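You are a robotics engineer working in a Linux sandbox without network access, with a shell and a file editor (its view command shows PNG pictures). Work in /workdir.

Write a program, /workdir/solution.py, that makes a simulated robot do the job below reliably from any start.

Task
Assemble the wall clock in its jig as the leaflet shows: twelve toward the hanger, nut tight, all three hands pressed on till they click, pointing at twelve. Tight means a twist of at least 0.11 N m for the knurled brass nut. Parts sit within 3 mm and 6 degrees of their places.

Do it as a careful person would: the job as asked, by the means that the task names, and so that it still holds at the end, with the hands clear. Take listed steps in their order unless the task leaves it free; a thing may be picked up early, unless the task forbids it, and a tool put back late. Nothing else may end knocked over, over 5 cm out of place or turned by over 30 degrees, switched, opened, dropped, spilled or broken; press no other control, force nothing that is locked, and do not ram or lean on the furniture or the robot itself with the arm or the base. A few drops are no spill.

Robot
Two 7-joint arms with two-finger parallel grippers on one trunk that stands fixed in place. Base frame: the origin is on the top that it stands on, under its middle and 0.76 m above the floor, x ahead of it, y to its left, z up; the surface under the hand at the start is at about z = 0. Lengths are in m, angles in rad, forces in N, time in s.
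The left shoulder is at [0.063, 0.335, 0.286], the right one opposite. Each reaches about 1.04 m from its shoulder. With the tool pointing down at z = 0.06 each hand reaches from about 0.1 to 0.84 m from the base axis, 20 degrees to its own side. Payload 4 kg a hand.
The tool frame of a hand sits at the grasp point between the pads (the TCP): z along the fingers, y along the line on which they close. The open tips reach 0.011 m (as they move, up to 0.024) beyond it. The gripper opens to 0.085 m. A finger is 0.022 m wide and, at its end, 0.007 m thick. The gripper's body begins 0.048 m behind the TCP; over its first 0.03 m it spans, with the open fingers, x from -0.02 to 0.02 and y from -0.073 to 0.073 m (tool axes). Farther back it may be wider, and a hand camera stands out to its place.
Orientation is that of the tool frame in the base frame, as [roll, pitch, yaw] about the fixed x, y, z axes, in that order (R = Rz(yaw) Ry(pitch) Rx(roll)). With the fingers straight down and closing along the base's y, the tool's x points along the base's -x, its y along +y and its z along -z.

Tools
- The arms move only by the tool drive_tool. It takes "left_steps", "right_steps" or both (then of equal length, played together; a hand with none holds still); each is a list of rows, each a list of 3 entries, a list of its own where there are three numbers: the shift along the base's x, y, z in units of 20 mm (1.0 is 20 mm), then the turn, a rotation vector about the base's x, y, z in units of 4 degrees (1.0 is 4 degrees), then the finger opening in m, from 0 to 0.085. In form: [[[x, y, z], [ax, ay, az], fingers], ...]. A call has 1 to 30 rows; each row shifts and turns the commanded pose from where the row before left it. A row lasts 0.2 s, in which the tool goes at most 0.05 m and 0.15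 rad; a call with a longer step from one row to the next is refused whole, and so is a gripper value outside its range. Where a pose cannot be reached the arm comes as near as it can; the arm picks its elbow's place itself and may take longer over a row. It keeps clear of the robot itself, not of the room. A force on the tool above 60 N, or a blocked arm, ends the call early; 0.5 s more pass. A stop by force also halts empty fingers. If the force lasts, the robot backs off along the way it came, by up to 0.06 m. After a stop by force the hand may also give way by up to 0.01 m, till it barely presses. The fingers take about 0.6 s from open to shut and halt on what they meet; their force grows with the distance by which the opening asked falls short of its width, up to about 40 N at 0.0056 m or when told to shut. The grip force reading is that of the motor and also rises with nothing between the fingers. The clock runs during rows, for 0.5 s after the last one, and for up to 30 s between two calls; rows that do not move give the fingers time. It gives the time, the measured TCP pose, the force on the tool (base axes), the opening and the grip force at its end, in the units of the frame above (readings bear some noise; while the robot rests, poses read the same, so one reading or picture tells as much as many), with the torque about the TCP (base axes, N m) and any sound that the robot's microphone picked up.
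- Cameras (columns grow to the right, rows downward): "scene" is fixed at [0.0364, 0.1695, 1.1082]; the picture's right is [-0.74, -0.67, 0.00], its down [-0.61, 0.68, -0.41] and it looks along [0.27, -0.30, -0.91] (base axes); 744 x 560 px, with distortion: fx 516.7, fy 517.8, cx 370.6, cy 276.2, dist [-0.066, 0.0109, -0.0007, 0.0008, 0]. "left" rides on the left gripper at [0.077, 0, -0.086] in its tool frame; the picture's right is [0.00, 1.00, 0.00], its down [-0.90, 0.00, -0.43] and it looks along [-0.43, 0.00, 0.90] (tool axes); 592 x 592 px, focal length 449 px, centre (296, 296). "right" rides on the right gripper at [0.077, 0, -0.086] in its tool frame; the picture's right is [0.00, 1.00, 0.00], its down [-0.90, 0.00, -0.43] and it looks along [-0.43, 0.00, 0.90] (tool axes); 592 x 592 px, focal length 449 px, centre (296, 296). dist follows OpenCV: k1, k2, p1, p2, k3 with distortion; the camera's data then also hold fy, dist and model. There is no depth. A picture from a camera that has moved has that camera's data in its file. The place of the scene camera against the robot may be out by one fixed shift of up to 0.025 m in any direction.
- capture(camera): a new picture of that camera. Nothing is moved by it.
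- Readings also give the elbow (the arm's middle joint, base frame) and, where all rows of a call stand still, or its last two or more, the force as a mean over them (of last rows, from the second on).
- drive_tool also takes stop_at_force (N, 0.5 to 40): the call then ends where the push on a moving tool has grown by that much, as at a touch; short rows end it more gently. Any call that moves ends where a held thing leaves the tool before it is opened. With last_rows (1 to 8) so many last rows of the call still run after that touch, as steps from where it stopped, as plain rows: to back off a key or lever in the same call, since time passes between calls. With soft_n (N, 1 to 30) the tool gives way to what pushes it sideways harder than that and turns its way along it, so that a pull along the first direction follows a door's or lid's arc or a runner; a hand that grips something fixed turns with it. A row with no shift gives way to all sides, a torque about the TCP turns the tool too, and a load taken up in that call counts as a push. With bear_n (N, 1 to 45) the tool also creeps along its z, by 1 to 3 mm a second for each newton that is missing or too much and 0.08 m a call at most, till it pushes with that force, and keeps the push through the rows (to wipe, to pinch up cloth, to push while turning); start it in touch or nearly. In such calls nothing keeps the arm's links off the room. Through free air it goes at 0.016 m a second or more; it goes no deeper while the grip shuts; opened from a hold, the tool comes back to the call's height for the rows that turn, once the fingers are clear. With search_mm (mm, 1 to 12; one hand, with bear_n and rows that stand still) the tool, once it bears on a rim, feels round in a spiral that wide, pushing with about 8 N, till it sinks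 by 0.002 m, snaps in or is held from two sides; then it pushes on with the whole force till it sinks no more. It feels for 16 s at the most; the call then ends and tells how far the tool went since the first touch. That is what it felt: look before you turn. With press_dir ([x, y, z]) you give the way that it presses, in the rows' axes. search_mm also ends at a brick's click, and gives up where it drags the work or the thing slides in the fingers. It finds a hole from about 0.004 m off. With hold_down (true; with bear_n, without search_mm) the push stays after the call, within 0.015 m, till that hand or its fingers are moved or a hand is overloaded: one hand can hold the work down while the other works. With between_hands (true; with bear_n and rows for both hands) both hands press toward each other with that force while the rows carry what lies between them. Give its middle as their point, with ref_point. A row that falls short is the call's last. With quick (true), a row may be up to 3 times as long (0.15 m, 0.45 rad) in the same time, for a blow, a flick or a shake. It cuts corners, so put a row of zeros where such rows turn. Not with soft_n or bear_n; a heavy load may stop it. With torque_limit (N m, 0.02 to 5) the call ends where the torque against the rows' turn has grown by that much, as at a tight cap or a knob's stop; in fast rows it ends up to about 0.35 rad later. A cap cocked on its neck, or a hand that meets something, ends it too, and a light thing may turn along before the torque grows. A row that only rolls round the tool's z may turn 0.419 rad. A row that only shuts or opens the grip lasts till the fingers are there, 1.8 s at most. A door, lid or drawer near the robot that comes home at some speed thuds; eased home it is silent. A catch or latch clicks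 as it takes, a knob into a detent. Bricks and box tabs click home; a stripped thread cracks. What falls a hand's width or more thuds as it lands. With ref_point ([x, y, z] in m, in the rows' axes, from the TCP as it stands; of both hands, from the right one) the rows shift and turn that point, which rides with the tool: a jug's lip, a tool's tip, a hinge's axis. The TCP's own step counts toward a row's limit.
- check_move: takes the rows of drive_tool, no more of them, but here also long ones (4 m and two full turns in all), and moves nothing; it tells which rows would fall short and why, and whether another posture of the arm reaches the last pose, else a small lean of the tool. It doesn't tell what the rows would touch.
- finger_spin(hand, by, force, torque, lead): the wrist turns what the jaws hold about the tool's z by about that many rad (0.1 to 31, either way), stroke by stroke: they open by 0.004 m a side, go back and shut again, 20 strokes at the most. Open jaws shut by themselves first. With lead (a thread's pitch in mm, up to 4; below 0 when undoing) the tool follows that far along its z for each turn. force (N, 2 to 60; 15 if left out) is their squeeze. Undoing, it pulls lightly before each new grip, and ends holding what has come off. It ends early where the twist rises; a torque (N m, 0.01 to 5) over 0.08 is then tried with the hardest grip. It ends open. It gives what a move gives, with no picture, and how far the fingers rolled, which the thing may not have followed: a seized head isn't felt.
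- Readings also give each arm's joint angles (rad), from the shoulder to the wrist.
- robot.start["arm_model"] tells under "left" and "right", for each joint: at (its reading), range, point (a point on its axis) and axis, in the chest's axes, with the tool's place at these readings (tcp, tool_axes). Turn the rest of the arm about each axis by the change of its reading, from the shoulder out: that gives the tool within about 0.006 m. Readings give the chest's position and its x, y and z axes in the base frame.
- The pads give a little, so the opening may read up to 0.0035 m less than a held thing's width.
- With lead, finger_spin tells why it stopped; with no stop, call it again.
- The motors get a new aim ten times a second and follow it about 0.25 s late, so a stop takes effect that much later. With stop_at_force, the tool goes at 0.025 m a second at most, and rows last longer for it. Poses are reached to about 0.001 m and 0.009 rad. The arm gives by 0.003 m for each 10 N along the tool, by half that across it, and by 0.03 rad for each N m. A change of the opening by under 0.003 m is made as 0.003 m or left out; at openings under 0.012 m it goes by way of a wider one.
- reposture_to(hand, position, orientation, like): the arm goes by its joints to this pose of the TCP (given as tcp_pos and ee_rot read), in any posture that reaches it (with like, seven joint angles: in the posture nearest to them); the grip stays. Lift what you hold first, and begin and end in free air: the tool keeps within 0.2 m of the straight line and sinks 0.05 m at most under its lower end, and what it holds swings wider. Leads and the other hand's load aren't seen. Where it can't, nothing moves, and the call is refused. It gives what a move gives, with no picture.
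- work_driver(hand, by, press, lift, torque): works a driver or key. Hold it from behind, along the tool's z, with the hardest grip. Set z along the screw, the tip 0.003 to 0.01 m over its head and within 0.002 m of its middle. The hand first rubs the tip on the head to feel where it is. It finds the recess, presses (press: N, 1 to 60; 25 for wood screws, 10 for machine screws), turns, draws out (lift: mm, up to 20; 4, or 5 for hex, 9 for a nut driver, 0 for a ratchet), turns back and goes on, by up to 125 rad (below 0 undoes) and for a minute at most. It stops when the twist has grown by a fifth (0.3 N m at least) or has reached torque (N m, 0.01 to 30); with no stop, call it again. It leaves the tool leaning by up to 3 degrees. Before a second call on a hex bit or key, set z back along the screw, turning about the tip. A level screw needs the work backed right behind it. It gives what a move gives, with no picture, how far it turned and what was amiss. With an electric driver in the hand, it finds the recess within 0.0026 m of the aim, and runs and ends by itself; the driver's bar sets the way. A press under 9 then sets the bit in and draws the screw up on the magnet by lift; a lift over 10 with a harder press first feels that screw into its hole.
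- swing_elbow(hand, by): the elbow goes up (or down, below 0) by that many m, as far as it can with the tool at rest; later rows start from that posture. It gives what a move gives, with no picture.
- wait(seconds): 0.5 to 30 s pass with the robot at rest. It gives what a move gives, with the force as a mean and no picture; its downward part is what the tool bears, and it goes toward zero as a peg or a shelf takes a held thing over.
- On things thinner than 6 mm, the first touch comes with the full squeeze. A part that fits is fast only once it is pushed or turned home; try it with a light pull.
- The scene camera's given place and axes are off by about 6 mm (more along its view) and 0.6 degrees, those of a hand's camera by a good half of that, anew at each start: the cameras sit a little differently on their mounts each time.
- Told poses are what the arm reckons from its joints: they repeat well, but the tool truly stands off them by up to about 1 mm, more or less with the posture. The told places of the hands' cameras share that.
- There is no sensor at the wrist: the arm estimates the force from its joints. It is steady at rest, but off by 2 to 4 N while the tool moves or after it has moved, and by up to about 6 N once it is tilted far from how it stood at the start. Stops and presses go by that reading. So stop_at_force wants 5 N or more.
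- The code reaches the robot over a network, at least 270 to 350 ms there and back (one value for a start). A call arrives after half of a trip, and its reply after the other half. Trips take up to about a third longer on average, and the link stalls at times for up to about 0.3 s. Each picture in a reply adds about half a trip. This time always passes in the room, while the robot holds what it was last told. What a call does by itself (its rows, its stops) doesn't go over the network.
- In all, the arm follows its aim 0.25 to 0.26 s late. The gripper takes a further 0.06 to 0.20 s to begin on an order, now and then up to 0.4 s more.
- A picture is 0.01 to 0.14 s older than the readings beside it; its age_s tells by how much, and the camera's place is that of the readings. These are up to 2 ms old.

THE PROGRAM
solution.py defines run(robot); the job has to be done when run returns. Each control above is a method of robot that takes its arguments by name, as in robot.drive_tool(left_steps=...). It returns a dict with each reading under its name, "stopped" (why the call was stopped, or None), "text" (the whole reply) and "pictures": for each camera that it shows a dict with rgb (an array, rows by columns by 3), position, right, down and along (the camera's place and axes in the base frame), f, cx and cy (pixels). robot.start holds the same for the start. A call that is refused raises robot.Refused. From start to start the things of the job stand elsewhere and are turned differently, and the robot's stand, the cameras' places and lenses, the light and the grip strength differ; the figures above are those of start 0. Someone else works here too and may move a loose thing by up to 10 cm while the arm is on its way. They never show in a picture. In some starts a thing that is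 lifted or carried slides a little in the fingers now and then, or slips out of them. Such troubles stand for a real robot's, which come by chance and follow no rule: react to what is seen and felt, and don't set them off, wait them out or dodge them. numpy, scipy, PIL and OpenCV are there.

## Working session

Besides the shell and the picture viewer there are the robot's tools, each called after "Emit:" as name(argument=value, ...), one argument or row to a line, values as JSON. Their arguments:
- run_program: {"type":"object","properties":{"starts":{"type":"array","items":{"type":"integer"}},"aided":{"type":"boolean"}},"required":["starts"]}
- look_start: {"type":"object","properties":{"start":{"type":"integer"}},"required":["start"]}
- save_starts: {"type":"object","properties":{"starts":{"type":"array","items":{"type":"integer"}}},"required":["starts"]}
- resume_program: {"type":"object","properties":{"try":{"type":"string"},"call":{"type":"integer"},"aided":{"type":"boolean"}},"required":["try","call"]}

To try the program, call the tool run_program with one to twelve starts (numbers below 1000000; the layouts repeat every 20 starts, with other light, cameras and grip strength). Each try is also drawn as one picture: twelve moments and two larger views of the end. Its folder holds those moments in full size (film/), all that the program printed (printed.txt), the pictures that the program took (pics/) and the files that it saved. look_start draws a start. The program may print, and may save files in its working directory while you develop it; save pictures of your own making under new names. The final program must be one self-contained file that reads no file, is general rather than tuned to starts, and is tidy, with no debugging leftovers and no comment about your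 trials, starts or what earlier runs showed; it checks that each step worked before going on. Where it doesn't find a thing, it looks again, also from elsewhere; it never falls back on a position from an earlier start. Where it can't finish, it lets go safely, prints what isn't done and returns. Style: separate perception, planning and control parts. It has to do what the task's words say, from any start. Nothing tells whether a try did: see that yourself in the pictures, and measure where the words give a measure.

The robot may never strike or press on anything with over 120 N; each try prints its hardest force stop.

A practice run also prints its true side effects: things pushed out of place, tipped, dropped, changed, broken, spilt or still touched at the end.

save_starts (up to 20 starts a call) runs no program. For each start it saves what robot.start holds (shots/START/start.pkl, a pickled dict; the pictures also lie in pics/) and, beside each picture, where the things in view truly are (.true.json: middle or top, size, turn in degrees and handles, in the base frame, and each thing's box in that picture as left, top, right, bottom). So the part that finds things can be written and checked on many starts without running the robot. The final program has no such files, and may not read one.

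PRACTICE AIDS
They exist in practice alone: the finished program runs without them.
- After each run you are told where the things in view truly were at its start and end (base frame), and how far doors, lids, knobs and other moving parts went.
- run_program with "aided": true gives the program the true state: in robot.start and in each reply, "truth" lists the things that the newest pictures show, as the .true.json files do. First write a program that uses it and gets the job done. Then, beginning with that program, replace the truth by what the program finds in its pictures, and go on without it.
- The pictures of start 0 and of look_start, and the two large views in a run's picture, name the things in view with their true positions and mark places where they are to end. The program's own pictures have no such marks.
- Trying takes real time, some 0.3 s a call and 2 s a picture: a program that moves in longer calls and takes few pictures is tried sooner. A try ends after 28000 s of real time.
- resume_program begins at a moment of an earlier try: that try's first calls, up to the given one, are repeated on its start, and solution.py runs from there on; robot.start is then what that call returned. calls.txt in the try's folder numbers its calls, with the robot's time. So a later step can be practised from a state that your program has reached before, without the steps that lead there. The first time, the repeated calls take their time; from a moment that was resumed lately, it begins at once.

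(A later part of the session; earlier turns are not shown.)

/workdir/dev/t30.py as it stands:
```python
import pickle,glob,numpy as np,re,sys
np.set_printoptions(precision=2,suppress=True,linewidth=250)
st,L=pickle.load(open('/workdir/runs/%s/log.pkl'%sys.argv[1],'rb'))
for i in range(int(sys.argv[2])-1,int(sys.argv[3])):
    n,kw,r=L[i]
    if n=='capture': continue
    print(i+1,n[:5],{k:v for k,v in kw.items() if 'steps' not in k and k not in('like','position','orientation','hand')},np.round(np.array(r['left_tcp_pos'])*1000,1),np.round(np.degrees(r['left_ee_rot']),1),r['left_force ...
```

```bash
cd /workdir; cat src/d_planning.py
```

```text
# ======================================================================================
# Planning: where to look from, how to grip, which way to go
# ======================================================================================

HEADING_RANGE = (-25 * DEGREE, 215 * DEGREE)    # what the wrist reaches with the elbow at ease
DIAL_LEAD = 2.5 * DEGREE                        # the dial creeps back by about this as the nut is screwed on
CORNER_PITCH = 20 * DEGREE                      # level pads ride over a thin ring that lies flat; their corners don't


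def tool_pose(place, bearing, lean=(0.0, 0.0)):
    """The tool pointing down, turned by a bearing, then leant about the base's x and y."""
    return shift(*place) @ turn(*lean) @ turn(z=bearing) @ DOWN


def lean_of(axis):
    """The turn about x and y that brings the vertical onto an axis."""
    return unit(np.cross(UP, axis))[:2] * np.arccos(np.clip(axis[2], -1, 1))


def bearing_and_lean(tool):
    lean = lean_of(-tool[:3, 2])
    middle = np.mean(HEADING_RANGE)
    return middle + wrapped(heading(turn(*-lean) @ tool @ DOWN) - middle), lean


def within_reach(tool):
    wrist = apply(tool, WRIST)
    return (HEADING_RANGE[0] <= bearing_and_lean(tool)[0] <= HEADING_RANGE[1]
            and WRIST_REACH[0] < np.linalg.norm(wrist - SHOULDER) < WRIST_REACH[1]
            and np.linalg.norm((wrist - OTHER_SHOULDER)[:2]) > 135)


def drawn_within_reach(tool):
    """The tool moved toward the shoulder, at its height, till the arm needn't stretch for it."""
    while np.linalg.norm(apply(tool, WRIST) - SHOULDER) > WRIST_REACH[1]:
        tool = shift(*5 * unit(SHOULDER - tool[:3, 3])[:2]) @ tool
    return tool


class Scene:
    """Where things are believed to be. A part that is held or lost has no pose."""

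    def __init__(self, movement):
        self.board = movement
        self.movement = movement
        self.poses = {}
        self.last_seen = {}
        self.fastened = set()   # the nut once it is tight, and the hands that have clicked

    def lose(self, part, place):
        self.poses.pop(part, None)
        self.last_seen[part] = np.array(place)

    def seat(self, part):
        """Where a part is to be put; the hands point midway between the hanger and the dial's twelve."""
        creep_to_come = 0.0 if NUT in self.fastened else 0.4 if self.mounted(NUT) else 1.0
        angle = self.skew(DIAL) / 2 if part.kind == "hand" else DIAL_LEAD * creep_to_come
        return self.movement @ shift(z=part.seat) @ turn(z=angle)

    def move_all(self, change):
        self.board, self.movement = change @ self.board, change @ self.movement
        self.poses = {part: change @ pose for part, pose in self.poses.items()}

    def intrusion(self, tool):
        """The shift that keeps the hand and the wrist off the furniture beyond the board and off the trunk."""
        hull = apply(tool, HAND_HULL)
        x, y, _ = apply(inverse(self.board), hull).T
        beyond = (x - np.where(y < -270, 140, 175)).max()
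        return shift(x=-beyond if beyond > 0 else max(0.0, 80 - hull[:, 0].min()))

    def has_room_for(self, tool):
        return within_reach(tool) and self.intrusion(tool)[0, 3] == 0

    def on_shaft(self, pose):
        x, y, z = apply(inverse(self.movement), pose[:3, 3])
        return np.hypot(x, y) < 2.5 and z < SHAFT_TOP and tilt(pose) < 25 * DEGREE

    def on_dial(self, pose):
        x, y, z = apply(inverse(self.movement), pose[:3, 3])
        return self.mounted(DIAL) and np.hypot(x, y) < 70 and z > DIAL.seat

    def mounted(self, part):
        return part in self.poses and self.on_shaft(self.poses[part])

    def rise(self, part):
        """How far a part is above its seat."""
        return (self.poses[part] - self.movement)[2, 3] - part.seat

    def skew(self, part):
        """How far a part is turned from the hanger."""
        return wrapped(heading(self.poses[part]) - heading(self.movement))

    def twist(self, part):
        """How far a part is turned from its seat."""
        return 0.0 if part.kind == "ring" else wrapped(heading(self.poses[part]) - heading(self.seat(part)))

    def stack_height(self):
        """How far up the shaft is covered, over the board."""
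        return max([GASKET.seat] + [part.seat + self.rise(part) + (5 if part is DIAL else part.height)
                                    for part in PARTS if self.mounted(part)])

    def relief(self, without=None):
        return Relief(self, without)


class Relief:
    """A map of how high things stand on and round the board."""
    HALF = np.array([260, 460])

    def __init__(self, scene, without):
        self.to_board = inverse(scene.board)
        self.widened = {}
        self.heights = np.full(2 * self.HALF + 1, -BOARD_TOP, np.float32)
        x, y = np.indices(self.heights.shape) - self.HALF[:, None, None]
        blocks = [((0, 0), BOARD_HALF, 0), ((0, 0), (37, 37), 14), ((0, 0), (28, 28), 17), ((40, 0), (15, 9), 17)]
        posts = [((0, 0), 4, 36), ((0, 0), 2.6, 42), ((0, 0), 1.8, SHAFT_TOP)]
        for part in PARTS:
            posts += [(part.peg[:2], part.foot, part.peg[2]), (part.peg[:2], 2.5 if part.kind == "hand" else 4, 19)]
            if part.kind == "hand":
                blocks.append(((part.peg[0] + 25, part.peg[1]), (3, 8), 18.5))
        areas = [((abs(x - a) <= dx) & (abs(y - b) <= dy), top) for (a, b), (dx, dy), top in blocks]
        areas += [(np.hypot(x - a, y - b) <= radius, top) for (a, b), radius, top in posts]
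        for area, top in areas:
            self.heights[area] = np.maximum(self.heights[area], top)
        for part, pose in scene.poses.items():
            if part is not without:
                cells, tops = self.cells(apply(pose, part.shape.skin))
                np.maximum.at(self.heights, cells, tops)

    def cells(self, points):
        local = apply(self.to_board, points)
        return tuple(np.clip(np.rint(local[:, :2]).astype(int) + self.HALF, 0, 2 * self.HALF).T), local[:, 2]

    def overlap(self, points, margin):
        """How far the points have to rise to clear all that lies within a margin beside them."""
        if margin not in self.widened:
            disc = cv2.getStructuringElement(cv2.MORPH_ELLIPSE, (2 * margin + 1,) * 2)
            self.widened[margin] = cv2.dilate(self.heights, disc)
        cells, heights = self.cells(points)
        return float((self.widened[margin][cells] - heights).max())

    def floor(self, place):
        return place[2] + self.overlap(np.array([place]), 0)

    def sinkage(self, part, pose):
        """How deep a part at a pose would lie in what is under it; below zero it would float."""
        skin = part.shape.skin
        return self.overlap(apply(pose, skin[np.hypot(*skin[:, :2].T) > 6]), 0)


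def viewpoint(camera, target, height, bearing, slant):
    """The upright tool pose whose camera sees a target from a height, so far off the vertical."""
    tool = tool_pose((0, 0, 0), bearing)
    eye = target + apply(turn(z=bearing), (-height * np.tan(slant), 0, height))
    return shift(*(eye - apply(tool, camera.mount[:3, 3]))) @ tool


def search_areas(scene, part, spot, bearing):
    """The squares round a spot in which to look for a part: middles, at its likely height, and half widths."""
    relief, areas = scene.relief(without=part), []
    for x, y in [(0, 0)] if part is DIAL else itertools.product((-45, 45), (-90, 0, 90)):
        centre = apply(turn(z=bearing), (x, y, 0)) + spot
        centre[2] = BOARD_TOP + 10 if relief.floor(centre) > BOARD_TOP - 1 else 10
        areas.append((centre, 110 if part is DIAL else 50))
    if part is not DIAL and DIAL in scene.poses and np.linalg.norm(scene.poses[DIAL][:3, 3] - spot) < 170:
        areas.append((apply(scene.poses[DIAL], (0, 0, 8)), 70))
    return areas


def plan_route(start, goal, points, relief, margin, via=(), low=False):
    """Tool poses, a short step apart, that take the given points over everything on the way.

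    A low route stays just over what is under it, so that nothing carried can fall far.
    """
    states = [np.r_[tool[:3, 3], np.hstack(bearing_and_lean(tool))] for tool in (start, goal)]
    corners = np.array([states[0][:2], *via, states[1][:2]])
    along = np.r_[0, np.cumsum(np.linalg.norm(np.diff(corners, axis=0), axis=1) + 1e-6)]
    spacing = 1.7 * margin
    change = states[1] - states[0]
    count = int(np.ceil(max(along[-1] / spacing, np.linalg.norm(change[3:]) / 0.12, 1)))
    path = []
    for share in np.linspace(0, 1, count + 1):
        state = states[0] + share * change
        place = [np.interp(share * along[-1], along, corners[:, k]) for k in (0, 1)]
        path.append(tool_pose((*place, state[2]), state[3], state[4:]))
    straight = np.array([pose[2, 3] for pose in path])
    heights = straight + [relief.overlap(apply(pose, points), margin) + min(margin, 11) for pose in path]
    heights = np.maximum(heights, np.r_[straight[0], straight[1:-1] * (not low), straight[-1]])
    apart = np.abs(np.subtract.outer(range(count + 1), range(count + 1)))
    heights = (heights - spacing * np.maximum(apart - 1, 0)).max(1)
    return [shift(z=z - pose[2, 3]) @ pose for pose, z in zip(path, heights)] + [goal]


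def lane(scene, part, place):
    """Corners that lead a part from the pegs to the jig along the free strip between the pegs."""
    y = apply(inverse(scene.board), place)[1]
    if part is DIAL or y > -125:
        return []
    x = -22 if part.kind == "hand" else 20
    return list(apply(scene.board, [(x, y + 8, 0), (x, -112, 0)])[:, :2])


def turning_path(scene, tool, angle):
    """Tool poses that turn what the tool holds about the shaft."""
    angles = np.linspace(0, angle, int(abs(angle) / (2 * DEGREE)) + 2)[1:]
    return [scene.movement @ turn(z=a) @ inverse(scene.movement) @ tool for a in angles]


def nut_grip(scene, angle):
    """The tool round the nut, so far up and wound back that it turns it by an angle clear of the washer."""
    descent = max(min(angle / (2 * np.pi) * THREAD_PITCH, scene.rise(NUT)), 0)
    rise = NUT.bite + 1.5 + finger_reach(NUT.width) + descent
    return tool_pose(apply(scene.seat(NUT), (0, 0, rise)), (180 if angle > 0 else 20) * DEGREE)


def mounting_pose(scene, part, held):
    """The tool pose that puts a held part on its seat, or None if that grip doesn't allow it.

    A ring may be turned in any way, and so may the dial if need be: it is straightened later.
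    A ring that has begun to roll over between the pads would flip at the first touch.
    """
    seat = scene.seat(part)
    tool = seat @ inverse(held)
    bearing, lean = bearing_and_lean(tool)
    askew = np.linalg.norm(lean) > (15 if part.kind == "hand" else 33) * DEGREE
    insecure = {"hand": abs(held[0, 3]) > 11, "dial": False, "ring": abs(held[1, 2]) > np.sin(9 * DEGREE)}[part.kind]
    if askew or insecure:
        return None
    turned = [seat @ turn(z=way * DEGREE - bearing) @ inverse(held) for way in range(0, 181, 30)]
    tools = {"hand": [tool], "dial": [tool, *turned], "ring": turned}[part.kind]
    return next(filter(scene.has_room_for, tools), None)


@dataclass
class Grasp:
    tool: np.ndarray
    width: float            # of what lies between the pads
    spare: float            # how far the tool may stay higher and still grip
    cost: float
    site: np.ndarray        # the point of the part that comes between the pads
    by_faces: bool = False
    by_touch: bool = False  # the fingertips are to slide on what the part lies on
    opening: float = FULL_OPENING


def rim_grasps(part, pose):
    """Grips across the dial's rim."""
    pitches = np.array([0, -15, 15, -30, 30]) * DEGREE
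    for angle, flip, pitch in itertools.product(np.arange(0, 360, 15) * DEGREE, (0, np.pi), pitches):
        rim = pose @ turn(z=angle) @ shift(0, -RIM_RADIUS, part.bite + 11 * abs(pitch))
        tool = rim @ turn(z=flip) @ turn(y=pitch) @ DOWN @ shift(z=-finger_reach(part.width))
        cost = 2 * abs(wrapped(angle + flip)) + flip + 0.1 * (rim[2, 3] < pose[2, 3]) + 20 * abs(pitch)
        yield Grasp(tool, part.width, 3.0, cost, apply(turn(z=angle), (0, -RIM_RADIUS, 9)))


def pinch_grasps(part, pose):
    """Grips on a ring or a hand: across its wall or its blade or, where it stands on edge, by its faces."""
    axis, blade = pose[:3, 2] * np.sign(pose[2, 2]), pose[:3, 0]
    leans = [np.zeros(2)]
    if 8 * DEGREE < np.arccos(min(axis[2], 1)) < 50 * DEGREE:
        leans.append(unit(lean_of(axis)) * min(np.linalg.norm(lean_of(axis)), 30 * DEGREE))
    first = heading(pose) if part.kind == "hand" else 0.0
    sites = [(0, part.width)] + [(17, 5), (27, 5)] * (part.kind == "hand")
    for lean, k, (x, width) in itertools.product(leans, range(36), sites):
        frame = tool_pose((0, 0, 0), first + k * 10 * DEGREE, lean)
        across = abs(frame[:3, 1] @ axis)
        by_faces = across > np.cos(35 * DEGREE)
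        crossed = part.kind == "hand" and abs(frame[:3, 1] @ blade) > np.sin(12 * DEGREE)
        if crossed or not (by_faces or across < np.sin(18 * DEGREE)):
            continue
        site = np.array([x, 0, 5 if x else part.height / 2])
        holds = [(offset, 0.0) for offset in (0, 3.5, -3.5, 7, -7)]
        if by_faces:
            width, depth, spare = (2 if x else part.height), 1.0, 0.25 * width
        elif x:
            depth, spare = 3.0, 2.0
        else:
            depth, spare = part.height / 2 - part.bite, part.height - part.bite - 3
            holds += [(-8.5, -CORNER_PITCH), (8.5, CORNER_PITCH)]
        for offset, pitch in holds:
            tool = (shift(*apply(pose, site)) @ frame @ shift(z=depth) @ turn(y=pitch)
                    @ shift(offset, 0, -finger_reach(width)))
            cost = (0.5 * abs(bearing_and_lean(frame)[0]) + 0.25 * abs(offset) + 10 * across * (not by_faces)
                    + 4 * np.linalg.norm(lean) + 0.2 * x)
            if pitch and part.height < 4:
                yield Grasp(tool, width, spare + 3.4, cost, site, by_touch=True)
            else:
                yield Grasp(tool, width, spare, cost + 10 * abs(pitch), site, by_faces)


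def gripped(grasp, pose):
    """The part's pose in the tool's frame once the pads have squared and centred it."""
    held = inverse(grasp.tool) @ pose
    site, axis = apply(held, grasp.site), held[:3, 2]
    squared = np.sign(axis[1]) * np.eye(3)[1] if grasp.by_faces else unit(axis * (1, 0, 1))
    held = turn(*unit(np.cross(axis, squared)) * np.arccos(min(axis @ squared, 1))) @ held
    return shift(*(site * (1, 0, 1) - apply(held, grasp.site))) @ held


def plan_grasp(scene, part, pose, failed=()):
    """The best grip that clears everything round a part and differs from those that failed."""
    relief = scene.relief(without=part)
    options = [g for g in (rim_grasps if part is DIAL else pinch_grasps)(part, pose) if scene.has_room_for(g.tool)]
    for grasp in options:
        held = gripped(grasp, pose)
        if mounting_pose(scene, part, held) is None:
            grasp.cost += 4 if plan_handover(part, held) else 8
        if grasp.by_touch and scene.on_dial(pose):  # the dial tips: both fingers are to be as far from its middle
            grasp.cost += 20 * abs(grasp.tool[:2, 1] @ unit((pose - scene.movement)[:2, 3]))
        differences = [step_between(other, grasp.tool) * (1, 1, 1, 15, 15, 15) for other in failed]
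        grasp.cost += sum(3 for difference in differences if np.linalg.norm(difference) < 3)
    best = None
    for grasp in sorted(options, key=lambda g: g.cost):
        if best and best.cost <= grasp.cost:
            break
        for gap, margin, cost in [(7, 3, 0), (4, 2, 1), (2.5, 1, 3), (2, 0, 7)]:
            opening = max(grasp.width + 2 * gap, 13.0)
            sweep = (opening - grasp.width) / 2 - margin
            points = apply(grasp.tool @ shift(z=finger_reach(grasp.width) - finger_reach(opening)),
                           gripper_points(opening, sweep))
            rise = max(0.0, relief.overlap(points, margin) + 0.2)
            cost += grasp.cost + 0.5 * rise
            if rise <= grasp.spare and (best is None or cost < best.cost):
                best = replace(grasp, tool=shift(z=rise) @ grasp.tool, spare=grasp.spare - rise,
                               cost=cost, opening=opening)
    return best


def drag_ways(relief, part, pose):
    """The shifts that slide a part over what it lies on, those that leave most room round it first."""
    body, ways = apply(pose, part.shape.skin[::3]), []
    body[:, 2] += np.clip(relief.overlap(body, 0), 0, 3)
    hub = apply(pose, (0, 0, part.height / 2))
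    for direction in at_height(circle(1)[:-1:3], 0):
        allowed = max(relief.overlap(body, 0), 0)
        for length in range(3, 52, 3):
            climb, end = relief.overlap(body + length * direction, 0), hub + length * direction
            if climb > allowed + 1 or relief.floor(end) < min(relief.floor(hub), hub[2]) - 25:
                break
            allowed = min(allowed, max(climb, 0))
            if length % 12 == 0 and climb <= 1:
                low = np.array([(*end[:2], relief.floor(end) + 2)])
                room = sum(relief.overlap(low, margin) < 0 for margin in range(8, 33, 4))
                ways.append((0.03 * length - room, length * direction))
    return [way for _, way in sorted(ways, key=lambda entry: entry[0])]


def plan_drag(scene, part, pose):
    """Where the shut fingers are to press on a part, and the shift that drags it into the open; or None."""
    relief, whole = scene.relief(without=part), scene.relief()
    fingers, presses = gripper_points(0), []
    sites = apply(pose, part.shape.core[::max(1, len(part.shape.core) // 12)])
    for site, bearing, offset in itertools.product(sites, np.arange(0, 180, 30) * DEGREE, (0, -8, 8)):
        tool = tool_pose(site, bearing) @ shift(offset, 0, -finger_reach(0))
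        tool = shift(z=whole.overlap(apply(tool, fingers), 0)) @ tool
        clearance = -relief.overlap(apply(tool, fingers), 2)
        if clearance > 0.9 and scene.has_room_for(tool):
            presses.append((0.05 * np.linalg.norm((tool - pose)[:2, 3]) - min(clearance, 4), tool))
    presses.sort(key=lambda entry: entry[0])
    for way in drag_ways(relief, part, pose):
        for _, tool in presses:
            if all(relief.overlap(apply(tool, fingers) + share * way, 2) < -0.5 for share in np.linspace(0.1, 1, 10)):
                return tool, way
    return None


def plan_set_down(scene, part, held, tool, opening):
    """The tool pose that lays a held part on a free spot, so that it settles flat and straight."""
    def awkwardness(frame):
        lying = frame @ held
        askew = 0 if part.kind == "ring" else abs(wrapped(heading(lying) - heading(scene.board)))
        slope = {"ring": min(tilt(lying), np.pi - tilt(lying)), "dial": tilt(lying),
                 "hand": abs(np.arcsin(np.clip(lying[2, 0], -1, 1)))}[part.kind]
        bearing, lean = bearing_and_lean(frame)
        roomy = scene.has_room_for(shift(*apply(scene.board, (0, -100, 30))) @ frame)
        return 4 * max(slope - 35 * DEGREE, 0) + askew + 0.2 * abs(bearing) + np.linalg.norm(lean) + 100 * (not roomy)

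    leans = np.r_[[(0, 0)], circle(15 * DEGREE)[:-1:4], circle(30 * DEGREE)[:-1:4]]
    bearings = np.arange(-20, 211, 10) * DEGREE
    frame = min((tool_pose((0, 0, 0), b, lean) for b in bearings for lean in leans), key=awkwardness)
    load = apply(frame @ held, part.shape.skin[::5])
    points = np.r_[apply(frame, gripper_points(opening)), load]
    relief = scene.relief()

    def resting(spot):
        place = apply(scene.board, (*spot, 0)) - load.mean(0) * (1, 1, 0)
        return shift(*place) @ shift(z=relief.overlap(points + place, 2)) @ frame

    def unfitness(pose):
        crowding = sum(relief.overlap(points + pose[:3, 3], margin) > 1 for margin in (8, 14, 20))
        fall = abs(pose[2, 3] + load[:, 2].min() - BOARD_TOP)
        return 10 * fall + 100 * crowding + 0.2 * np.linalg.norm(pose[:2, 3] - tool[:2, 3])

    poses = map(resting, itertools.product(range(-50, 51, 5), range(-260, 261, 10)))
    return min(filter(scene.has_room_for, poses), key=unfitness, default=None)


@dataclass
class Handover:
    """How a clock hand is turned over: the helper takes its blade, rolls it, and gives it back."""
    offer: np.ndarray       # the working tool as it offers the hand
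    helping: np.ndarray     # the helping tool on the blade, at the middle of its wrist's range
    rolls: tuple            # of that tool about its z, before and after
    upright: np.ndarray     # the hand's pose after that
    retake: np.ndarray      # the working tool as it takes the hub again


def plan_handover(part, held):
    """For a clock hand that is held rolled over, by its hub, with the blade away from the camera; else None."""
    angle = np.arctan2(-held[2, 1], -held[2, 2])
    if part.kind != "hand" or held[0, 0] > -np.cos(15 * DEGREE) or abs(held[0, 3]) > 11 or abs(angle) < 40 * DEGREE:
        return None
    blade = shift(318, 25, 135) @ turn(z=-100 * DEGREE) @ turn(y=-45 * DEGREE)
    helping = blade @ shift(19 + max(held[0, 3], 0) + finger_reach(0)) @ turn(y=-np.pi / 2) @ turn(z=np.pi)
    if angle > 150 * DEGREE:    # rolling so far the other way swings the helper's elbow toward the wall
        angle -= 2 * np.pi
    last = np.copysign(np.pi / 2, angle)
    offered, upright = (blade @ turn(x=roll) @ shift(z=-BLADE_HEIGHT) for roll in (angle, 0))
    retake = upright @ shift(z=finger_reach(part.width) - 4) @ DOWN
    return Handover(offered @ inverse(held), helping, (last - angle, last), upright, retake)
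```

```bash
cd /workdir; python dev/t30.py 040_start811 124 143 | cut -c1-260; echo; python dev/t30.py 040_start811 340 349 | cut -c1-260; cat src/e_control.py
```

```text
124 drive {} [323.6  11.8  80.8] [179.7  20.  -99.9] [0.5, -0.3, 0.2] 36.3 [1.04 0.72 0.   1.68 0.26 1.03 0.54]  
126 drive {} [324.1  14.8  75.1] [ 179.7   20.  -100. ] [-0.2, -0.3, 0.2] 36.3 [1.03 0.72 0.   1.69 0.26 1.01 0.54]  
127 drive {'stop_at_force': 5} [324.8  17.2  67.5] [ 179.7   20.  -100. ] [1.2, 0.6, 1.0] 36.3 [1.03 0.73 0.   1.7  0.27 0.99 0.53]  
128 drive {'stop_at_force': 5} [325.   16.6  64.5] [ 179.8   19.9 -100. ] [-0.3, 1.5, 3.0] 36.3 [1.05 0.74 0.03 1.71 0.25 0.98 0.55]  
129 drive {} [325.3  15.2  67.4] [ 180.    19.6 -100. ] [0.8, -2.5, 5.6] 0.0 [1.05 0.73 0.03 1.71 0.24 0.98 0.55]  
130 drive {} [325.1  15.3  67.9] [180.   19.6 -99.9] [0.2, 0.4, 0.5] 5.7 [1.05 0.73 0.03 1.71 0.24 0.98 0.55]  
131 drive {} [324.    9.5  85.2] [ 180.    19.6 -100. ] [0.7, 1.0, 0.9] 5.7 [1.05 0.71 0.02 1.68 0.24 1.03 0.56]  
132 drive {} [323.6  10.  105.2] [ 180.    19.6 -100. ] [0.6, 1.4, 1.7] 5.7 [1.05 0.67 0.02 1.66 0.24 1.08 0.57]  
133 drive {} [292.9 129.9 316.5] [-179.7    0.   180. ] [2.0, 0.6, -0.4] 84.9 [ 0.46  0.01 -0.24  1.82 -0.    1.31  2.44]  
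135 drive {} [357.7  15.8 117.7] [ 180.    -0.1 -179.9] [1.0, 1.3, 0.9] 84.9 [ 0.65  0.54 -0.23  1.83  0.16  0.79  2.18]  
137 drive {} [324.9  12.1  81.1] [ 180.   20. -100.] [-0.6, -0.1, 0.8] 36.0 [1.22 0.72 0.28 1.69 0.06 1.   0.72]  
139 drive {} [325.8  14.7  75.8] [ 179.9   20.  -100.2] [0.7, 0.5, 0.2] 36.0 [1.21 0.73 0.28 1.7  0.07 0.99 0.73]  
140 drive {'stop_at_force': 5} [326.   17.5  66.9] [ 179.9   20.  -100.2] [0.1, -0.4, 1.0] 36.0 [1.21 0.74 0.28 1.71 0.07 0.96 0.73]  
141 drive {'stop_at_force': 5} [326.   17.7  64.8] [ 180.    20.  -100.1] [-1.5, 1.8, 2.0] 35.7 [1.21 0.75 0.28 1.72 0.07 0.95 0.72]  
142 drive {} [326.1  15.9  67.5] [-179.9   19.7 -100.2] [0.3, -0.3, 6.9] 0.0 [1.21 0.74 0.28 1.72 0.07 0.95 0.73]  
143 drive {} [326.   15.5  68. ] [-179.9   19.5 -100.2] [-0.2, 1.0, 3.0] 5.7 [1.21 0.74 0.27 1.72 0.07 0.95 0.72]  

341 drive {} [312.3  17.4  80.6] [-179.9   20.2 -120.1] [0.6, 0.3, -0.3] 36.3 [1.31 0.67 0.3  1.83 0.16 0.85 0.92]  
343 drive {} [313.8  19.1  75. ] [-179.9   20.1 -119.7] [1.1, 0.3, 0.5] 36.3 [1.31 0.68 0.3  1.83 0.15 0.84 0.92]  
344 drive {'stop_at_force': 5} [315.5  21.7  66.2] [-179.9   20.1 -119.7] [0.9, 1.0, 1.8] 36.3 [1.3  0.69 0.3  1.84 0.16 0.81 0.92]  
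345 drive {'stop_at_force': 5} [315.7  21.6  64.9] [ 180.    20.1 -119.7] [-0.3, 2.4, 2.8] 36.3 [1.3  0.7  0.29 1.84 0.16 0.81 0.92]  
346 drive {} [314.7  21.   65.9] [-179.9   19.9 -119.8] [-0.8, 0.5, 6.5] 21.6 [1.3  0.69 0.29 1.84 0.16 0.81 0.92]  
347 drive {} [315.4  21.5  69.5] [-179.9   20.  -119.7] [0.6, 0.6, -1.0] 21.6 [1.3  0.69 0.29 1.84 0.16 0.82 0.92]  
349 drive {} [302.5 129.6 124.1] [ 180.    22.1 -179.9] [0.4, 0.0, 0.0] 21.6 [1.27 0.24 0.32 2.46 0.83 0.33 1.4 ]  
# ======================================================================================
# Control: the arms
# ======================================================================================

class Setback(Exception):
    """A step went wrong, and the part has to be looked for again."""


def read_pose(reply, side):
    pose = shift(*1000 * np.array(reply[side + "_tcp_pos"]))
    pose[:3, :3] = Rotation.from_euler("xyz", reply[side + "_ee_rot"]).as_matrix()
    return pose


class Arm:
    """One arm with its gripper."""

    def __init__(self, robot, side):
        self.robot, self.side = robot, side
        self.reply = robot.start
        self.opening = FULL_OPENING
        self.aim = read_pose(self.reply, side)  # the pose last commanded
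        self.sounds = []                        # those heard that have not been attended to
        self.settled = False                    # at rest in free air after a move long enough to be followed

    @property
    def pose(self):
        return read_pose(self.reply, self.side)

    @property
    def width(self):
        return 1000 * self.reply[self.side + "_width"]

    def reposture(self, pose, joints):
        """Go to a pose by the joints, in the posture nearest to the given one."""
        angles = Rotation.from_matrix(pose[:3, :3]).as_euler("xyz")
        self.reply = self.robot.reposture_to(hand=self.side, position=(pose[:3, 3] / 1000).tolist(),
                                             orientation=angles.tolist(), like=[float(q) for q in joints])
        self.aim, self.settled = self.pose, False

    def drive(self, steps, **options):
        """Play steps as rows; returns why the robot stopped early, or None."""
        for first in range(0, len(steps), 30):
            batch = steps[first:first + 30]
            rows = [[(s[:3] / 20).tolist(), (s[3:] / (4 * DEGREE)).tolist(), self.opening / 1000] for s in batch]
            self.reply = self.robot.drive_tool(**{self.side + "_steps": rows}, **options)
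            self.sounds += re.findall("snap|click|pop", self.reply.get("heard") or "")
            for step in batch:
                self.aim = nudged(self.aim, step)
            if self.reply["stopped"]:
                return self.reply["stopped"]
        return None

    def steps_through(self, path, stride):
        steps = []
        for start, end in zip([self.aim, *path], path):
            step = step_between(start, end)
            count = int(np.ceil(max(np.linalg.norm(step[:3]) / stride, np.linalg.norm(step[3:]) / 0.14) - 0.01))
            steps += [step / max(count, 1)] * count
        return steps or [np.zeros(6)]

    def follow(self, path, stride):
        """Go through poses in free air, by so many mm a row at most."""
        steps = self.steps_through(path, stride)
        stopped = self.drive(steps)
        miss = step_between(self.aim, self.pose)
        if stopped or np.linalg.norm(miss[:3]) > 5 or np.linalg.norm(miss[3:]) > 0.05:
            self.aim = self.pose
            raise Setback(stopped or "the arm fell short")
        self.settled = np.linalg.norm(steps[-1][:3]) > 2

    def feel(self, goal, force, stride=3.0):
        """Go straight toward a pose till something is touched; returns how far short of it the tool is."""
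        way = unit(goal[:3, 3] - self.aim[:3, 3])
        stopped = self.drive(self.steps_through([goal], stride), stop_at_force=force)
        short = (goal[:3, 3] - self.pose[:3, 3]) @ way
        self.settled = False
        if stopped:
            self.aim = shift(*-short * way) @ goal
        return short

    def grip(self, opening):
        self.opening = float(np.clip(opening, 0, FULL_OPENING))
        self.drive([np.zeros(6)] * 2)
        if 0 < self.opening < 12:
            self.opening = self.width


class WorkingArm(Arm):
    """The left arm. Its poses are reckoned from the hand camera's told place, the steadier reading."""
    HOME = tool_pose((250, 80, 320), 0)
    HOME_JOINTS = (0.8, 0.2, 0, 1.6, 0, 1.3, 2.3)

    def __init__(self, robot):
        super().__init__(robot, "left")
        self.datum = 0.0        # added to heights so that they agree with the board's top as felt
        self.offsets = []       # from the tool's own reading to the one by the camera

    @property
    def pose(self):
        offset = np.mean(self.offsets, axis=0) if self.offsets else np.zeros(3)
        return shift(*offset) @ shift(z=self.datum) @ super().pose

    @property
    def at_ease(self):
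        """Whether the joints are still about as at home, with the elbow up and the wrist not wound round."""
        joints = self.reply["left_joint angles"]
        winding = joints[6] + bearing_and_lean(self.pose)[0] - self.HOME_JOINTS[6]
        return joints[1] > 0 and abs(joints[2]) < 0.7 and abs(winding) < 1.5

    def set_datum(self, change):
        self.datum += change
        self.aim = shift(z=change) @ self.aim

    def photograph(self, camera, dial):
        picture = self.robot.capture(camera="left")["pictures"]["left"]
        told = shift(*1000 * np.array(picture["position"]))
        told[:3, :3] = Rotation.from_matrix(np.c_[picture["right"], picture["down"], picture["along"]]).as_matrix()
        tool = told @ inverse(CAMERA_MOUNT)
        if self.settled or not self.offsets:
            self.offsets.append(tool[:3, 3] - read_pose(self.reply, "left")[:3, 3])
            gain = 0.3 if len(self.offsets) > 1 else 1.0
            self.aim = nudged(self.aim, gain * step_between(self.aim, shift(z=self.datum) @ tool))
            self.settled = False
        return View(picture, shift(z=self.datum) @ tool, self.width, camera, dial)

    def go_home(self):
        """Go straight up clear of the work, and from there by the joints to the home posture."""
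        if self.aim[2, 3] < 230:
            self.drive(self.steps_through([shift(z=230 - self.aim[2, 3]) @ self.aim], 30))
        self.reposture(self.HOME, self.HOME_JOINTS)

    def ease(self):
        if not self.at_ease:
            self.go_home()

    def wipe(self, way, force):
        """Go along a surface, pressing on it."""
        self.drive(self.steps_through([shift(*way) @ self.aim], 3), bear_n=force)
        self.aim, self.settled = self.pose, False

    def screw(self, angle, pitch, torque):
        """Turn what is between the jaws; returns whether it resisted.

        Short turns and undoing take the hardest grip. A short turn that needs a second stroke has been
        resisted too, though the fingers slid before the twist rose to the torque.
        """
        force = 60 if angle < 1 else 15
        self.reply = self.robot.finger_spin(hand="left", by=angle, force=force, lead=pitch, torque=torque)
        self.aim, self.opening, self.settled = self.pose, self.width, False
        return "twist" in (self.reply["stopped"] or "") or 0 < angle < 1 and self.reply["strokes"] > 1


class HelpingArm(Arm):
    """The right arm, which waits out of the way unless a clock hand has to be turned over."""
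    DRAWN_IN = np.array([0.1, -0.15, 0, 1.6, 0, 1.95, -0.5])    # joint angles; clear of the furniture
    REACHING = np.array([0.45, 0.3, 0.15, 2.45, -1.55, 0.75, -0.55])

    def __init__(self, robot):
        super().__init__(robot, "right")
        self.stowed_joints = joints = np.array(robot.start["right_joint angles"])
        joints[1:6] = 0.1 * np.sign(joints[1]), joints[0] - 0.12, 1.0, 0.0, 1.55

    def pose_at(self, joints):
        start = self.robot.start
        model = start["arm_model"][self.side]
        pose = shift(*1000 * np.array(model["tcp"]))
        pose[:3, :3] = np.array(model["tool_axes"]).T
        for axis, point, change in reversed(list(zip(model["axis"], model["point"], joints - model["at"]))):
            pivot = shift(*1000 * np.array(point))
            pose = pivot @ turn(*change * np.array(axis)) @ inverse(pivot) @ pose
        chest = shift(*1000 * np.array(start["chest position"]))
        chest[:3, :3] = np.array(start["chest axes"]).T
        return chest @ pose

    def take_posture(self, joints):
        self.reposture(self.pose_at(joints), joints)

    def reach(self, pose, roll):
        """Go to a pose, rolled about its z. This is by the joints, as rows would swing the elbow outward."""
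        self.reposture(pose @ turn(z=roll), self.REACHING - np.r_[np.zeros(6), roll])

    def roll(self, angle):
        if self.drive([np.r_[0, 0, 0, self.aim[:3, 2] * angle / 10]] * 10):
            raise Setback("the other hand was stopped")

    def stow(self):
        self.take_posture(self.stowed_joints)
```

```bash
cd /workdir; grep -l "fingers missed" runs/*/dbg.txt | while read f; do echo $f $(grep -c "fingers missed" $f); done; echo; grep -l "inspect washer.* \(39\|40\)\.[0-9]\]" runs/*/dbg.txt; sed -n 1,130p src/b_things.py
```

```text
runs/031_start500/dbg.txt 10
runs/031_start501/dbg.txt 1
runs/031_start503/dbg.txt 4
runs/031_start506/dbg.txt 1
runs/031_start507/dbg.txt 2
runs/032_start601/dbg.txt 3
runs/032_start602/dbg.txt 4
runs/032_start603/dbg.txt 7
runs/032_start604/dbg.txt 4
runs/032_start605/dbg.txt 4
runs/032_start606/dbg.txt 4
runs/032_start607/dbg.txt 4
runs/033_start600/dbg.txt 10
runs/033_start601/dbg.txt 9
runs/033_start603/dbg.txt 10
runs/033_start605/dbg.txt 6
runs/033_start606/dbg.txt 6
runs/034_start600/dbg.txt 15
runs/034_start601/dbg.txt 13
runs/034_start603/dbg.txt 17
runs/034_start605/dbg.txt 20
runs/034_start606/dbg.txt 16
runs/040_start811/dbg.txt 10

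runs/031_start501/dbg.txt
runs/031_start507/dbg.txt
runs/032_start600/dbg.txt
runs/040_start811/dbg.txt
# ======================================================================================
# The things: shapes of the parts, the board and the gripper
# ======================================================================================

def circle(radius, start=0.0, end=2 * np.pi):
    angles = np.linspace(start, end, 49)
    return radius * np.c_[np.cos(angles), np.sin(angles)]


def rectangle(half_x, half_y):
    return np.array([(1, -1), (1, 1), (-1, 1), (-1, -1), (1, -1)]) * (half_x, half_y)


def mirrored(half):
    """An anticlockwise outline, from the (x, half width) pairs of one side."""
    half = np.array(half, float)
    return np.r_[half * (1, -1), half[::-1]]


def inside(outline, spacing):
    """A grid of the points within an outline."""
    low, high = outline.min(0), outline.max(0)
    grid = itertools.product(*[np.arange(a, b + 1e-6, spacing) for a, b in zip(low, high)])
    contour = outline.astype(np.float32)
    return np.array([p for p in grid if cv2.pointPolygonTest(contour, p, False) >= 0])


def at_height(points, z):
    return np.c_[points, np.full(len(points), float(z))]


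class Shape:
    """A rigid thing as the edges that show in a picture, and points that show its colour."""

    def __init__(self, colour=None, spacing=1.0):
        self.colour = colour
        self.spacing = spacing
        self.edges = np.zeros((0, 13))      # point, run, normals of its two faces, convex or not
        self.rings = np.zeros((0, 4))       # radius, height, radial and axial part of the normal
        self.core = np.zeros((0, 3))        # points within the thing
        self.skin = np.zeros((0, 3))        # points that cover it densely
        self.underside = None               # a mark that shows only when it lies upside down

    def edge(self, outline, z, facing=1, wall=0, convex=True):
        """Add an edge round a flat face; its wall looks outward (1), inward (-1) or isn't there."""
        along = np.r_[0, np.cumsum(np.linalg.norm(np.diff(outline, axis=0), axis=1))]
        marks = np.linspace(0, along[-1], int(np.ceil(along[-1] / self.spacing)) + 1)
        line = at_height(np.c_[np.interp(marks, along, outline[:, 0]),
                               np.interp(marks, along, outline[:, 1])], z)
        runs = np.diff(line, axis=0)
        faces = np.tile(facing * UP, (len(runs), 1))
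        walls = wall * unit(np.cross(runs, UP)) if wall else faces
        rows = np.c_[line[:-1] + runs / 2, runs, faces, walls, np.full(len(runs), convex)]
        self.edges = np.r_[self.edges, rows]
        return self

    def plate(self, outline, low, high):
        self.edge(outline, high, 1, 1).edge(outline, low, -1, 1)
        cover = inside(outline, 0.7)
        self.skin = np.r_[self.skin, at_height(cover, low), at_height(cover, high)]
        return self

    def round(self, profile):
        """Add a smooth surface round the z axis, from (radius, height) pairs going up."""
        profile = np.array(profile, float)
        runs = np.diff(profile, axis=0)
        self.rings = np.r_[self.rings, np.c_[profile[:-1] + runs / 2, runs[:, 1], -runs[:, 0]]]
        return self

    def tube(self, radius, low, high):
        return self.round([(radius, z) for z in np.linspace(low, high, int(high - low) + 1)])

    def hole(self, radius, low, high):
        wall = -1 if high - low < radius else 0
        return self.edge(circle(radius), high, 1, wall).edge(circle(radius), low, -1, wall)

    def coloured(self, points):
        self.core = np.r_[self.core, points]
        return self

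    def contour(self, eye):
        """The edges seen from a point in the shape's frame: points, runs, how clearly they show."""
        sight = eye - self.edges[:, :3]
        seen = sum(((self.edges[:, k:k + 3] * sight).sum(1) > 0).astype(int) for k in (6, 9))
        crease = (self.edges[:, 6:9] != self.edges[:, 9:12]).any(1)
        clearness = np.where(seen == 2, np.where(crease, 0.3, 1.0), seen * self.edges[:, 12])
        parts = [np.c_[self.edges[:, :6], clearness][clearness > 0]]
        radius, z, outward, upward = self.rings.T
        cosine = (radius * outward - (eye[2] - z) * upward) / (np.hypot(*eye[:2]) * outward + 1e-9)
        for side in (-1, 1):
            angle = np.arctan2(eye[1], eye[0]) + side * np.arccos(np.clip(cosine, -1, 1))
            c, s = np.cos(angle), np.sin(angle)
            points = np.c_[radius * c, radius * s, z]
            rays = unit(eye - points)
            across = unit(np.cross(np.c_[outward * c, outward * s, upward], rays))
            length = np.abs((np.c_[-upward * c, -upward * s, outward] * across).sum(1))
            runs = across * np.maximum(length, 0.1)[:, None]
            parts.append(np.c_[points, runs, np.ones(len(z))][np.abs(cosine) < 1])
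        rows = np.concatenate(parts)
        return rows[:, :3], rows[:, 3:6], rows[:, 6]


def ring_shape(colour, radius, low, high):
    shape = Shape(colour).plate(circle(radius), low, high).tube(radius, low, high)
    shape.skin[shape.skin[:, 2] == low, 2] = 0
    return shape.hole(4.3, low, high).coloured(at_height(circle(radius / 2 + 2.15), (low + high) / 2))


def hand_shape(colour, blade, bore, domed=False):
    """A hand along x: a blade on a hub whose bore is countersunk below, and open or domed over above."""
    shape = Shape(colour).plate(mirrored(blade), 4.5, 5.8)
    shape.edge(circle(7), 0, -1, 1).edge(circle(bore + 1.3), 0, -1).edge(circle(bore), 1.3, -1)
    shape.underside = Shape(colour, 0.5).edge(circle(bore + 1.3), 0, -1)
    shape.coloured(at_height(circle(4.8)[::3], 3)).coloured([(x, 0, 5) for x in np.arange(8, blade[-1][0] - 6, 1.5)])
    cover = inside(circle(7), 0.7)
    shape.skin = np.r_[shape.skin, at_height(cover, 0), at_height(cover, 6)]
    if domed:
        dome = [(7 * np.cos(a), 4.5 + 3.8 * np.sin(a)) for a in np.linspace(0, 1.4, 30)]
        return shape.tube(7, 0, 4.5).round(dome)
    gap = np.arcsin(blade[0][1] / 7)
    return shape.edge(circle(7, gap, 2 * np.pi - gap), 6, 1, 1).tube(7, 0, 6).edge(circle(bore), 6)


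def dial_shape():
    """The dial's rim and hole; its twelve lies along x. The print is learnt from pictures."""
    shape = Shape("ivory").edge(circle(4.3), 5)
    shape.spacing = 2.5
    shape.edge(circle(75), 12.2, 1, 1).edge(circle(75), 0, -1, 1)
    shape.edge(circle(69.9), 12.2, 1, -1).edge(circle(69.9), 5, 1, -1, convex=False)
    cover = inside(circle(75), 0.7)
```

```bash
cd /workdir; sed -n 130,237p src/b_things.py; for r in 031_start501 031_start507 032_start600; do echo == $r; grep -n "washer" runs/$r/dbg.txt | cut -c1-190 | head -30; done
```

```text
    cover = inside(circle(75), 0.7)
    shape.skin = np.r_[np.c_[cover, np.where(np.hypot(*cover.T) > 69.5, 14, 5)], at_height(cover[::7], 0)]
    return shape.coloured(at_height(np.r_[circle(30), circle(48), circle(66)], 5))


def twelve_mark_shape():
    """The black triangle under the dial's twelve."""
    outline = np.array([(34.9, -6.3), (46.8, 0), (34.9, 6.3), (34.9, -6.3)])
    return Shape("grey").edge(outline, 5).coloured(at_height(circle(2) + (39, 0), 5))


def board_shape():
    return Shape(spacing=6).edge(rectangle(*BOARD_HALF), 0, 1, 1)


def shaft_shape(above=0.0):
    """The stepped shaft as far as it stands free; heights count from the top of the board."""
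    shape = Shape(spacing=0.6)
    for radius, low, high in [(4, 17, 33), (2.55, 36, 41), (1.7, 42, 47), (0.95, 48, 51)]:
        if high > above + 1:
            shape.tube(radius, max(low, above), high).edge(circle(radius), max(low, above), 1, 1, convex=False)
    return shape


def movement_shape(body):
    """The movement's shaft on the z axis and its hanger along x, with or without its body."""
    shape = shaft_shape()
    shape.colour, shape.spacing = "grey", 1.5
    if body:
        shape.edge(rectangle(28, 28), 14)
    end = circle(9, -np.pi / 2, np.pi / 2) + (45.7, 0)
    shape.edge(np.r_[[(25.5, -9)], end, [(25.5, 9), (25.5, -9)]], 17)
    shape.edge(circle(3.25) + (45.8, 0), 17)
    return shape.coloured(at_height(np.r_[circle(15), circle(22)], 17))


@dataclass(eq=False)
class Part:
    """A loose part. Its origin is the middle of its hole, on its underside."""
    name: str
    kind: str
    shape: Shape
    width: float            # across, where it is gripped
    height: float           # of the wall that is gripped
    bite: float             # the fingertips' best height over its underside
    peg: tuple              # where it waits, in the board's frame
    foot: float             # radius of that peg's foot
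    seat: float             # height of its underside over the board once it is on the shaft
    slack: float            # it is on the shaft when it gets within this of its seat

    def middle(self, pose):
        return apply(pose, self.shape.core).mean(0)

    def turned_over(self, pose):
        return pose @ shift(z=self.height) @ turn(x=np.pi)


HOUR_BLADE = [(6, 3.5), (23.5, 3.1), (28.8, 7.5), (42, 0)]
MINUTE_BLADE = [(6.5, 2.8), (36, 2.2), (43.8, 5.2), (63, 0)]
SECOND_BLADE = [(6.7, 2.1), (64, 1.1)]
RIM_RADIUS = 71.4           # from the dial's middle to that of two flat pads across its rim
BLADE_HEIGHT = 5.15         # of a blade's middle over the underside of its hub

GASKET = Part("gasket", "ring", ring_shape("grey", 16, 0, 3), 32, 3, -2, (52, -135, 12), 9.5, 17, 6)
DIAL = Part("dial", "dial", dial_shape(), 6, 14, 6, (0, 200, 10), 31, 20, 6)
WASHER = Part("washer", "ring", ring_shape("grey", 11.1, 0.5, 1.5), 22, 2, -2.5, (52, -200, 12), 7, 25, 6)
NUT = Part("nut", "ring", ring_shape("yellow", 10, 0, 8), 20, 8, 2, (52, -262, 10), 7, 27, 8)
HOUR = Part("hour hand", "hand", hand_shape("grey", HOUR_BLADE, 2.8), 14, 6, 1.4, (-62, -135, 14), 5, 36, 5)
MINUTE = Part("minute hand", "hand", hand_shape("yellow", MINUTE_BLADE, 1.8), 14, 6, 1.4, (-62, -199, 14), 5, 42, 5)
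SECOND = Part("second hand", "hand", hand_shape("red", SECOND_BLADE, 1.1, domed=True),
              14, 6, 1.4, (-62, -262, 14), 5, 48, 2.7)
PARTS = [GASKET, DIAL, WASHER, NUT, HOUR, MINUTE, SECOND]

BOARD_TOP = 40.0
BOARD_HALF = (90, 300)
SHAFT_TOP = 52.0
THREAD_PITCH = 1.0

FULL_OPENING = 85.0
SHOULDER = np.array([63.0, 335.0, 286.0])
OTHER_SHOULDER = SHOULDER * (1, -1, 1)
WRIST = np.array([0.0, 0.0, -310.0])    # in the tool's frame
WRIST_REACH = (255.0, 725.0)            # from the shoulder, with the elbow folded and stretched
DOWN = np.diag([-1.0, 1.0, -1.0, 1.0])
CAMERA_MOUNT = shift(77, 0, -86.4) @ turn(y=-25.48 * DEGREE) @ turn(z=np.pi / 2)
HAND_HULL = np.array([*itertools.product((-20, 20), (-73, 73), [-60]),      # the gripper's body
                      *itertools.product([105], (-45, 45), (-70, -110)),    # the camera
                      *at_height(circle(50)[::4], -150), *at_height(circle(55)[::4], -340)])


def finger_reach(opening):
    """How far the fingertips stand beyond the tool's origin; they swing forward as they close."""
    return np.sqrt(57.5 ** 2 - (opening / 2 - 5.5) ** 2) - 33.6


def gripper_points(opening, sweep=0.0):
    """Points on the gripper's underside, with the room that each finger sweeps as it closes."""
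    pad = itertools.product(np.linspace(-11, 11, 12), np.linspace(-sweep, 7, 6), [0])
    sides = itertools.product((-11, 11), (0, 7), range(3, 40, 4))
    rib = [(x, min(7 + 2.6 * rise, 12.5 + 0.5 * rise), rise + 1.5)
           for x in (-8, -4, 0, 4, 8) for rise in (1, *range(2, 41, 3))]
    links = itertools.product(range(-20, 21, 10), range(0, 41, 8), [42])
    x, out, rise = np.array([*pad, *sides, *rib, *links]).T
    finger = np.c_[x, out + opening / 2, finger_reach(opening) - rise]
    camera = list(itertools.product((55, 100), (-45, 0, 45), [-70]))
    return np.r_[finger, finger * (1, -1, 1), camera]


== 031_start501
38:[363 c173 p56] DROP washer 4/22 from [324.6 -37.9  48.7]  TRUE [325. -56.] z40 h0 t0
39:[363 c173 p56] >> washer: it left the fingers; trying again
40:[388 c184 p60]  inspect washer [324.1 -55.8  39.9] t[0. 2.] h-0.2 0.76  TRUE [325. -56.] z40 h0 t0
41:[388 c184 p60]  grasp washer (array([324. , -55.7,  65. ]), array([  0.,   0., -20.]), 'cost 3.8 open 36 spare 1.8', array([0., 0., 1.]), False)
42:[395 c186 p61]  confirm washer 4 [324.1 -55.8  41.2] t[2. 1.] h-0.5 0.75  TRUE [325. -56.] z40 h0 t0
44:[416 c197 p64]  held washer [ 0.6 -0.  -0.1] [-0.3 -3.6  0.2]  TRUE [306. 130.] z97 h30 t4
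48:[446 c214 p68]  confirm washer 2 [304.9 129.8  65.9] t[-2.  1.] h-0.4 0.48  TRUE [306. 130.] z65 h0 t0
49:[446 c214 p68] >> OK washer
== 031_start507
56:[512 c232 p67] DROP washer 13/22 from [265.9  63.9  83.7]  TRUE [271.  46.] z40 h7 t0
57:[512 c232 p67] >> washer: it left the fingers; trying again
58:[536 c243 p71]  inspect washer [269.1  45.7  41.5] t[-0.  3.] h0.1 0.43  TRUE [271.  46.] z40 h7 t0
59:[536 c243 p71]  grasp washer (array([269.7,  42.3,  63.4]), array([100.,   0.,  -0.]), 'cost 2.2 open 36 spare 0.7', array([0., 0., 1.]), np.False_)
60:[544 c245 p72]  confirm washer 4 [269.   45.7  41.1] t[-1.  3.] h0.2 0.58  TRUE [271.  46.] z40 h7 t0
61:[549 c248 p72] >> washer: the fingers missed it; trying again
62:[558 c253 p73]  grasp washer None
66:[577 c258 p73] >> washer: it had to be drawn into the open; trying again
67:[599 c268 p77]  inspect washer [273.5  27.9  39.9] t[0. 2.] h-90.0 0.72  TRUE [275.  28.] z40 h14 t0
68:[599 c268 p77]  grasp washer (array([273.5,  27.9,  65.1]), array([80. , 19.7, -3.5]), 'cost 4.2 open 36 spare 1.7', array([0., 0., 1.]), False)
69:[607 c270 p78]  confirm washer 4 [273.4  27.9  40.7] t[0. 3.] h-89.9 0.69  TRUE [275.  28.] z40 h14 t0
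71:[636 c286 p82]  confirm washer 2 [252.8 129.8  65.7] t[-0.  2.] h-140.0 0.45  TRUE [255. 129.] z65 h-32 t0
72:[636 c286 p82] >> OK washer
== 032_start600
12:[179 c94 p31]  inspect washer [333.1  38.4  65.7] t[-3.  1.] h180.0 0.46  TRUE [334.  38.] z65 h0 t0
13:[179 c94 p31]  grasp washer (array([333.1,  38.3,  91.2]), array([120. ,  17.3,  10. ]), 'cost 5.0 open 36 spare 2.0', array([0., 0., 1.]), False)
14:[190 c96 p32]  confirm washer 4 [333.2  38.4  66.1] t[-1.  3.] h179.6 0.46  TRUE [334.  38.] z65 h0 t0
16:[201 c102 p33]  held washer [-1.   0.  -1.1] [ -0.5 -18.    0.3]  TRUE [333.  40.] z65 h2 t14
19:[232 c115 p37]  inspect washer [281.1  42.9  65.9] t[2. 3.] h-44.5 0.49  TRUE [282.  43.] z65 h3 t0
20:[232 c115 p37]  grasp washer (array([281. ,  42.9,  91.4]), array([ 60. ,  17.3, -10. ]), 'cost 4.1 open 36 spare 2.0', array([0., 0., 1.]), False)
21:[241 c117 p38]  confirm washer 4 [281.1  42.9  66.2] t[1. 3.] h-44.2 0.46  TRUE [282.  43.] z65 h3 t0
23:[250 c123 p39]  held washer [-0.3  0.  -0.3] [  6.2 -14.2  -2.8]  TRUE [282.  43.] z66 h2 t9
26:[281 c136 p43]  inspect washer [309.8 -71.2  39.6] t[0. 1.] h-89.5 0.77  TRUE [311. -71.] z40 h0 t0
27:[281 c136 p43]  grasp washer (array([309.7, -71.2,  65.5]), array([  0.,   0., -20.]), 'cost 4.0 open 36 spare 1.6', array([0., 0., 1.]), False)
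28:[288 c138 p44]  confirm washer 4 [309.8 -71.1  41.1] t[2. 1.] h-89.4 0.75  TRUE [311. -71.] z40 h0 t0
32:[327 c157 p49]  inspect washer [318.6  52.9  65.8] t[0. 4.] h-0.6 0.53  TRUE [320.  53.] z65 h0 t0
33:[327 c157 p49]  grasp washer (array([318.5,  53. ,  91.3]), array([  0.,   0., -20.]), 'cost 4.2 open 36 spare 2.0', array([0., 0., 1.]), False)
34:[334 c159 p50]  confirm washer 4 [318.6  52.9  65.9] t[2. 3.] h-1.0 0.48  TRUE [320.  53.] z65 h0 t0
36:[342 c165 p51]  held washer [1.8 0.2 0.3] [-0.7 -3.4  0.3]  TRUE [319.  52.] z67 h2 t1
39:[370 c178 p55]  inspect washer [274.1  42.6  65.9] t[3. 2.] h-44.8 0.48  TRUE [275.  42.] z65 h2 t0
40:[370 c178 p55]  grasp washer (array([274. ,  42.6,  91.4]), array([ 40. ,  12.9, -15.3]), 'cost 3.9 open 36 spare 2.1', array([0., 0., 1.]), False)
41:[378 c180 p56]  confirm washer 4 [274.1  42.5  66.2] t[2. 2.] h-44.5 0.44  TRUE [275.  42.] z65 h2 t0
43:[387 c186 p57]  held washer [-0.5 -0.  -0.1] [ 0.6 -7.7 -0.4]  TRUE [275.  42.] z66 h7 t9
```

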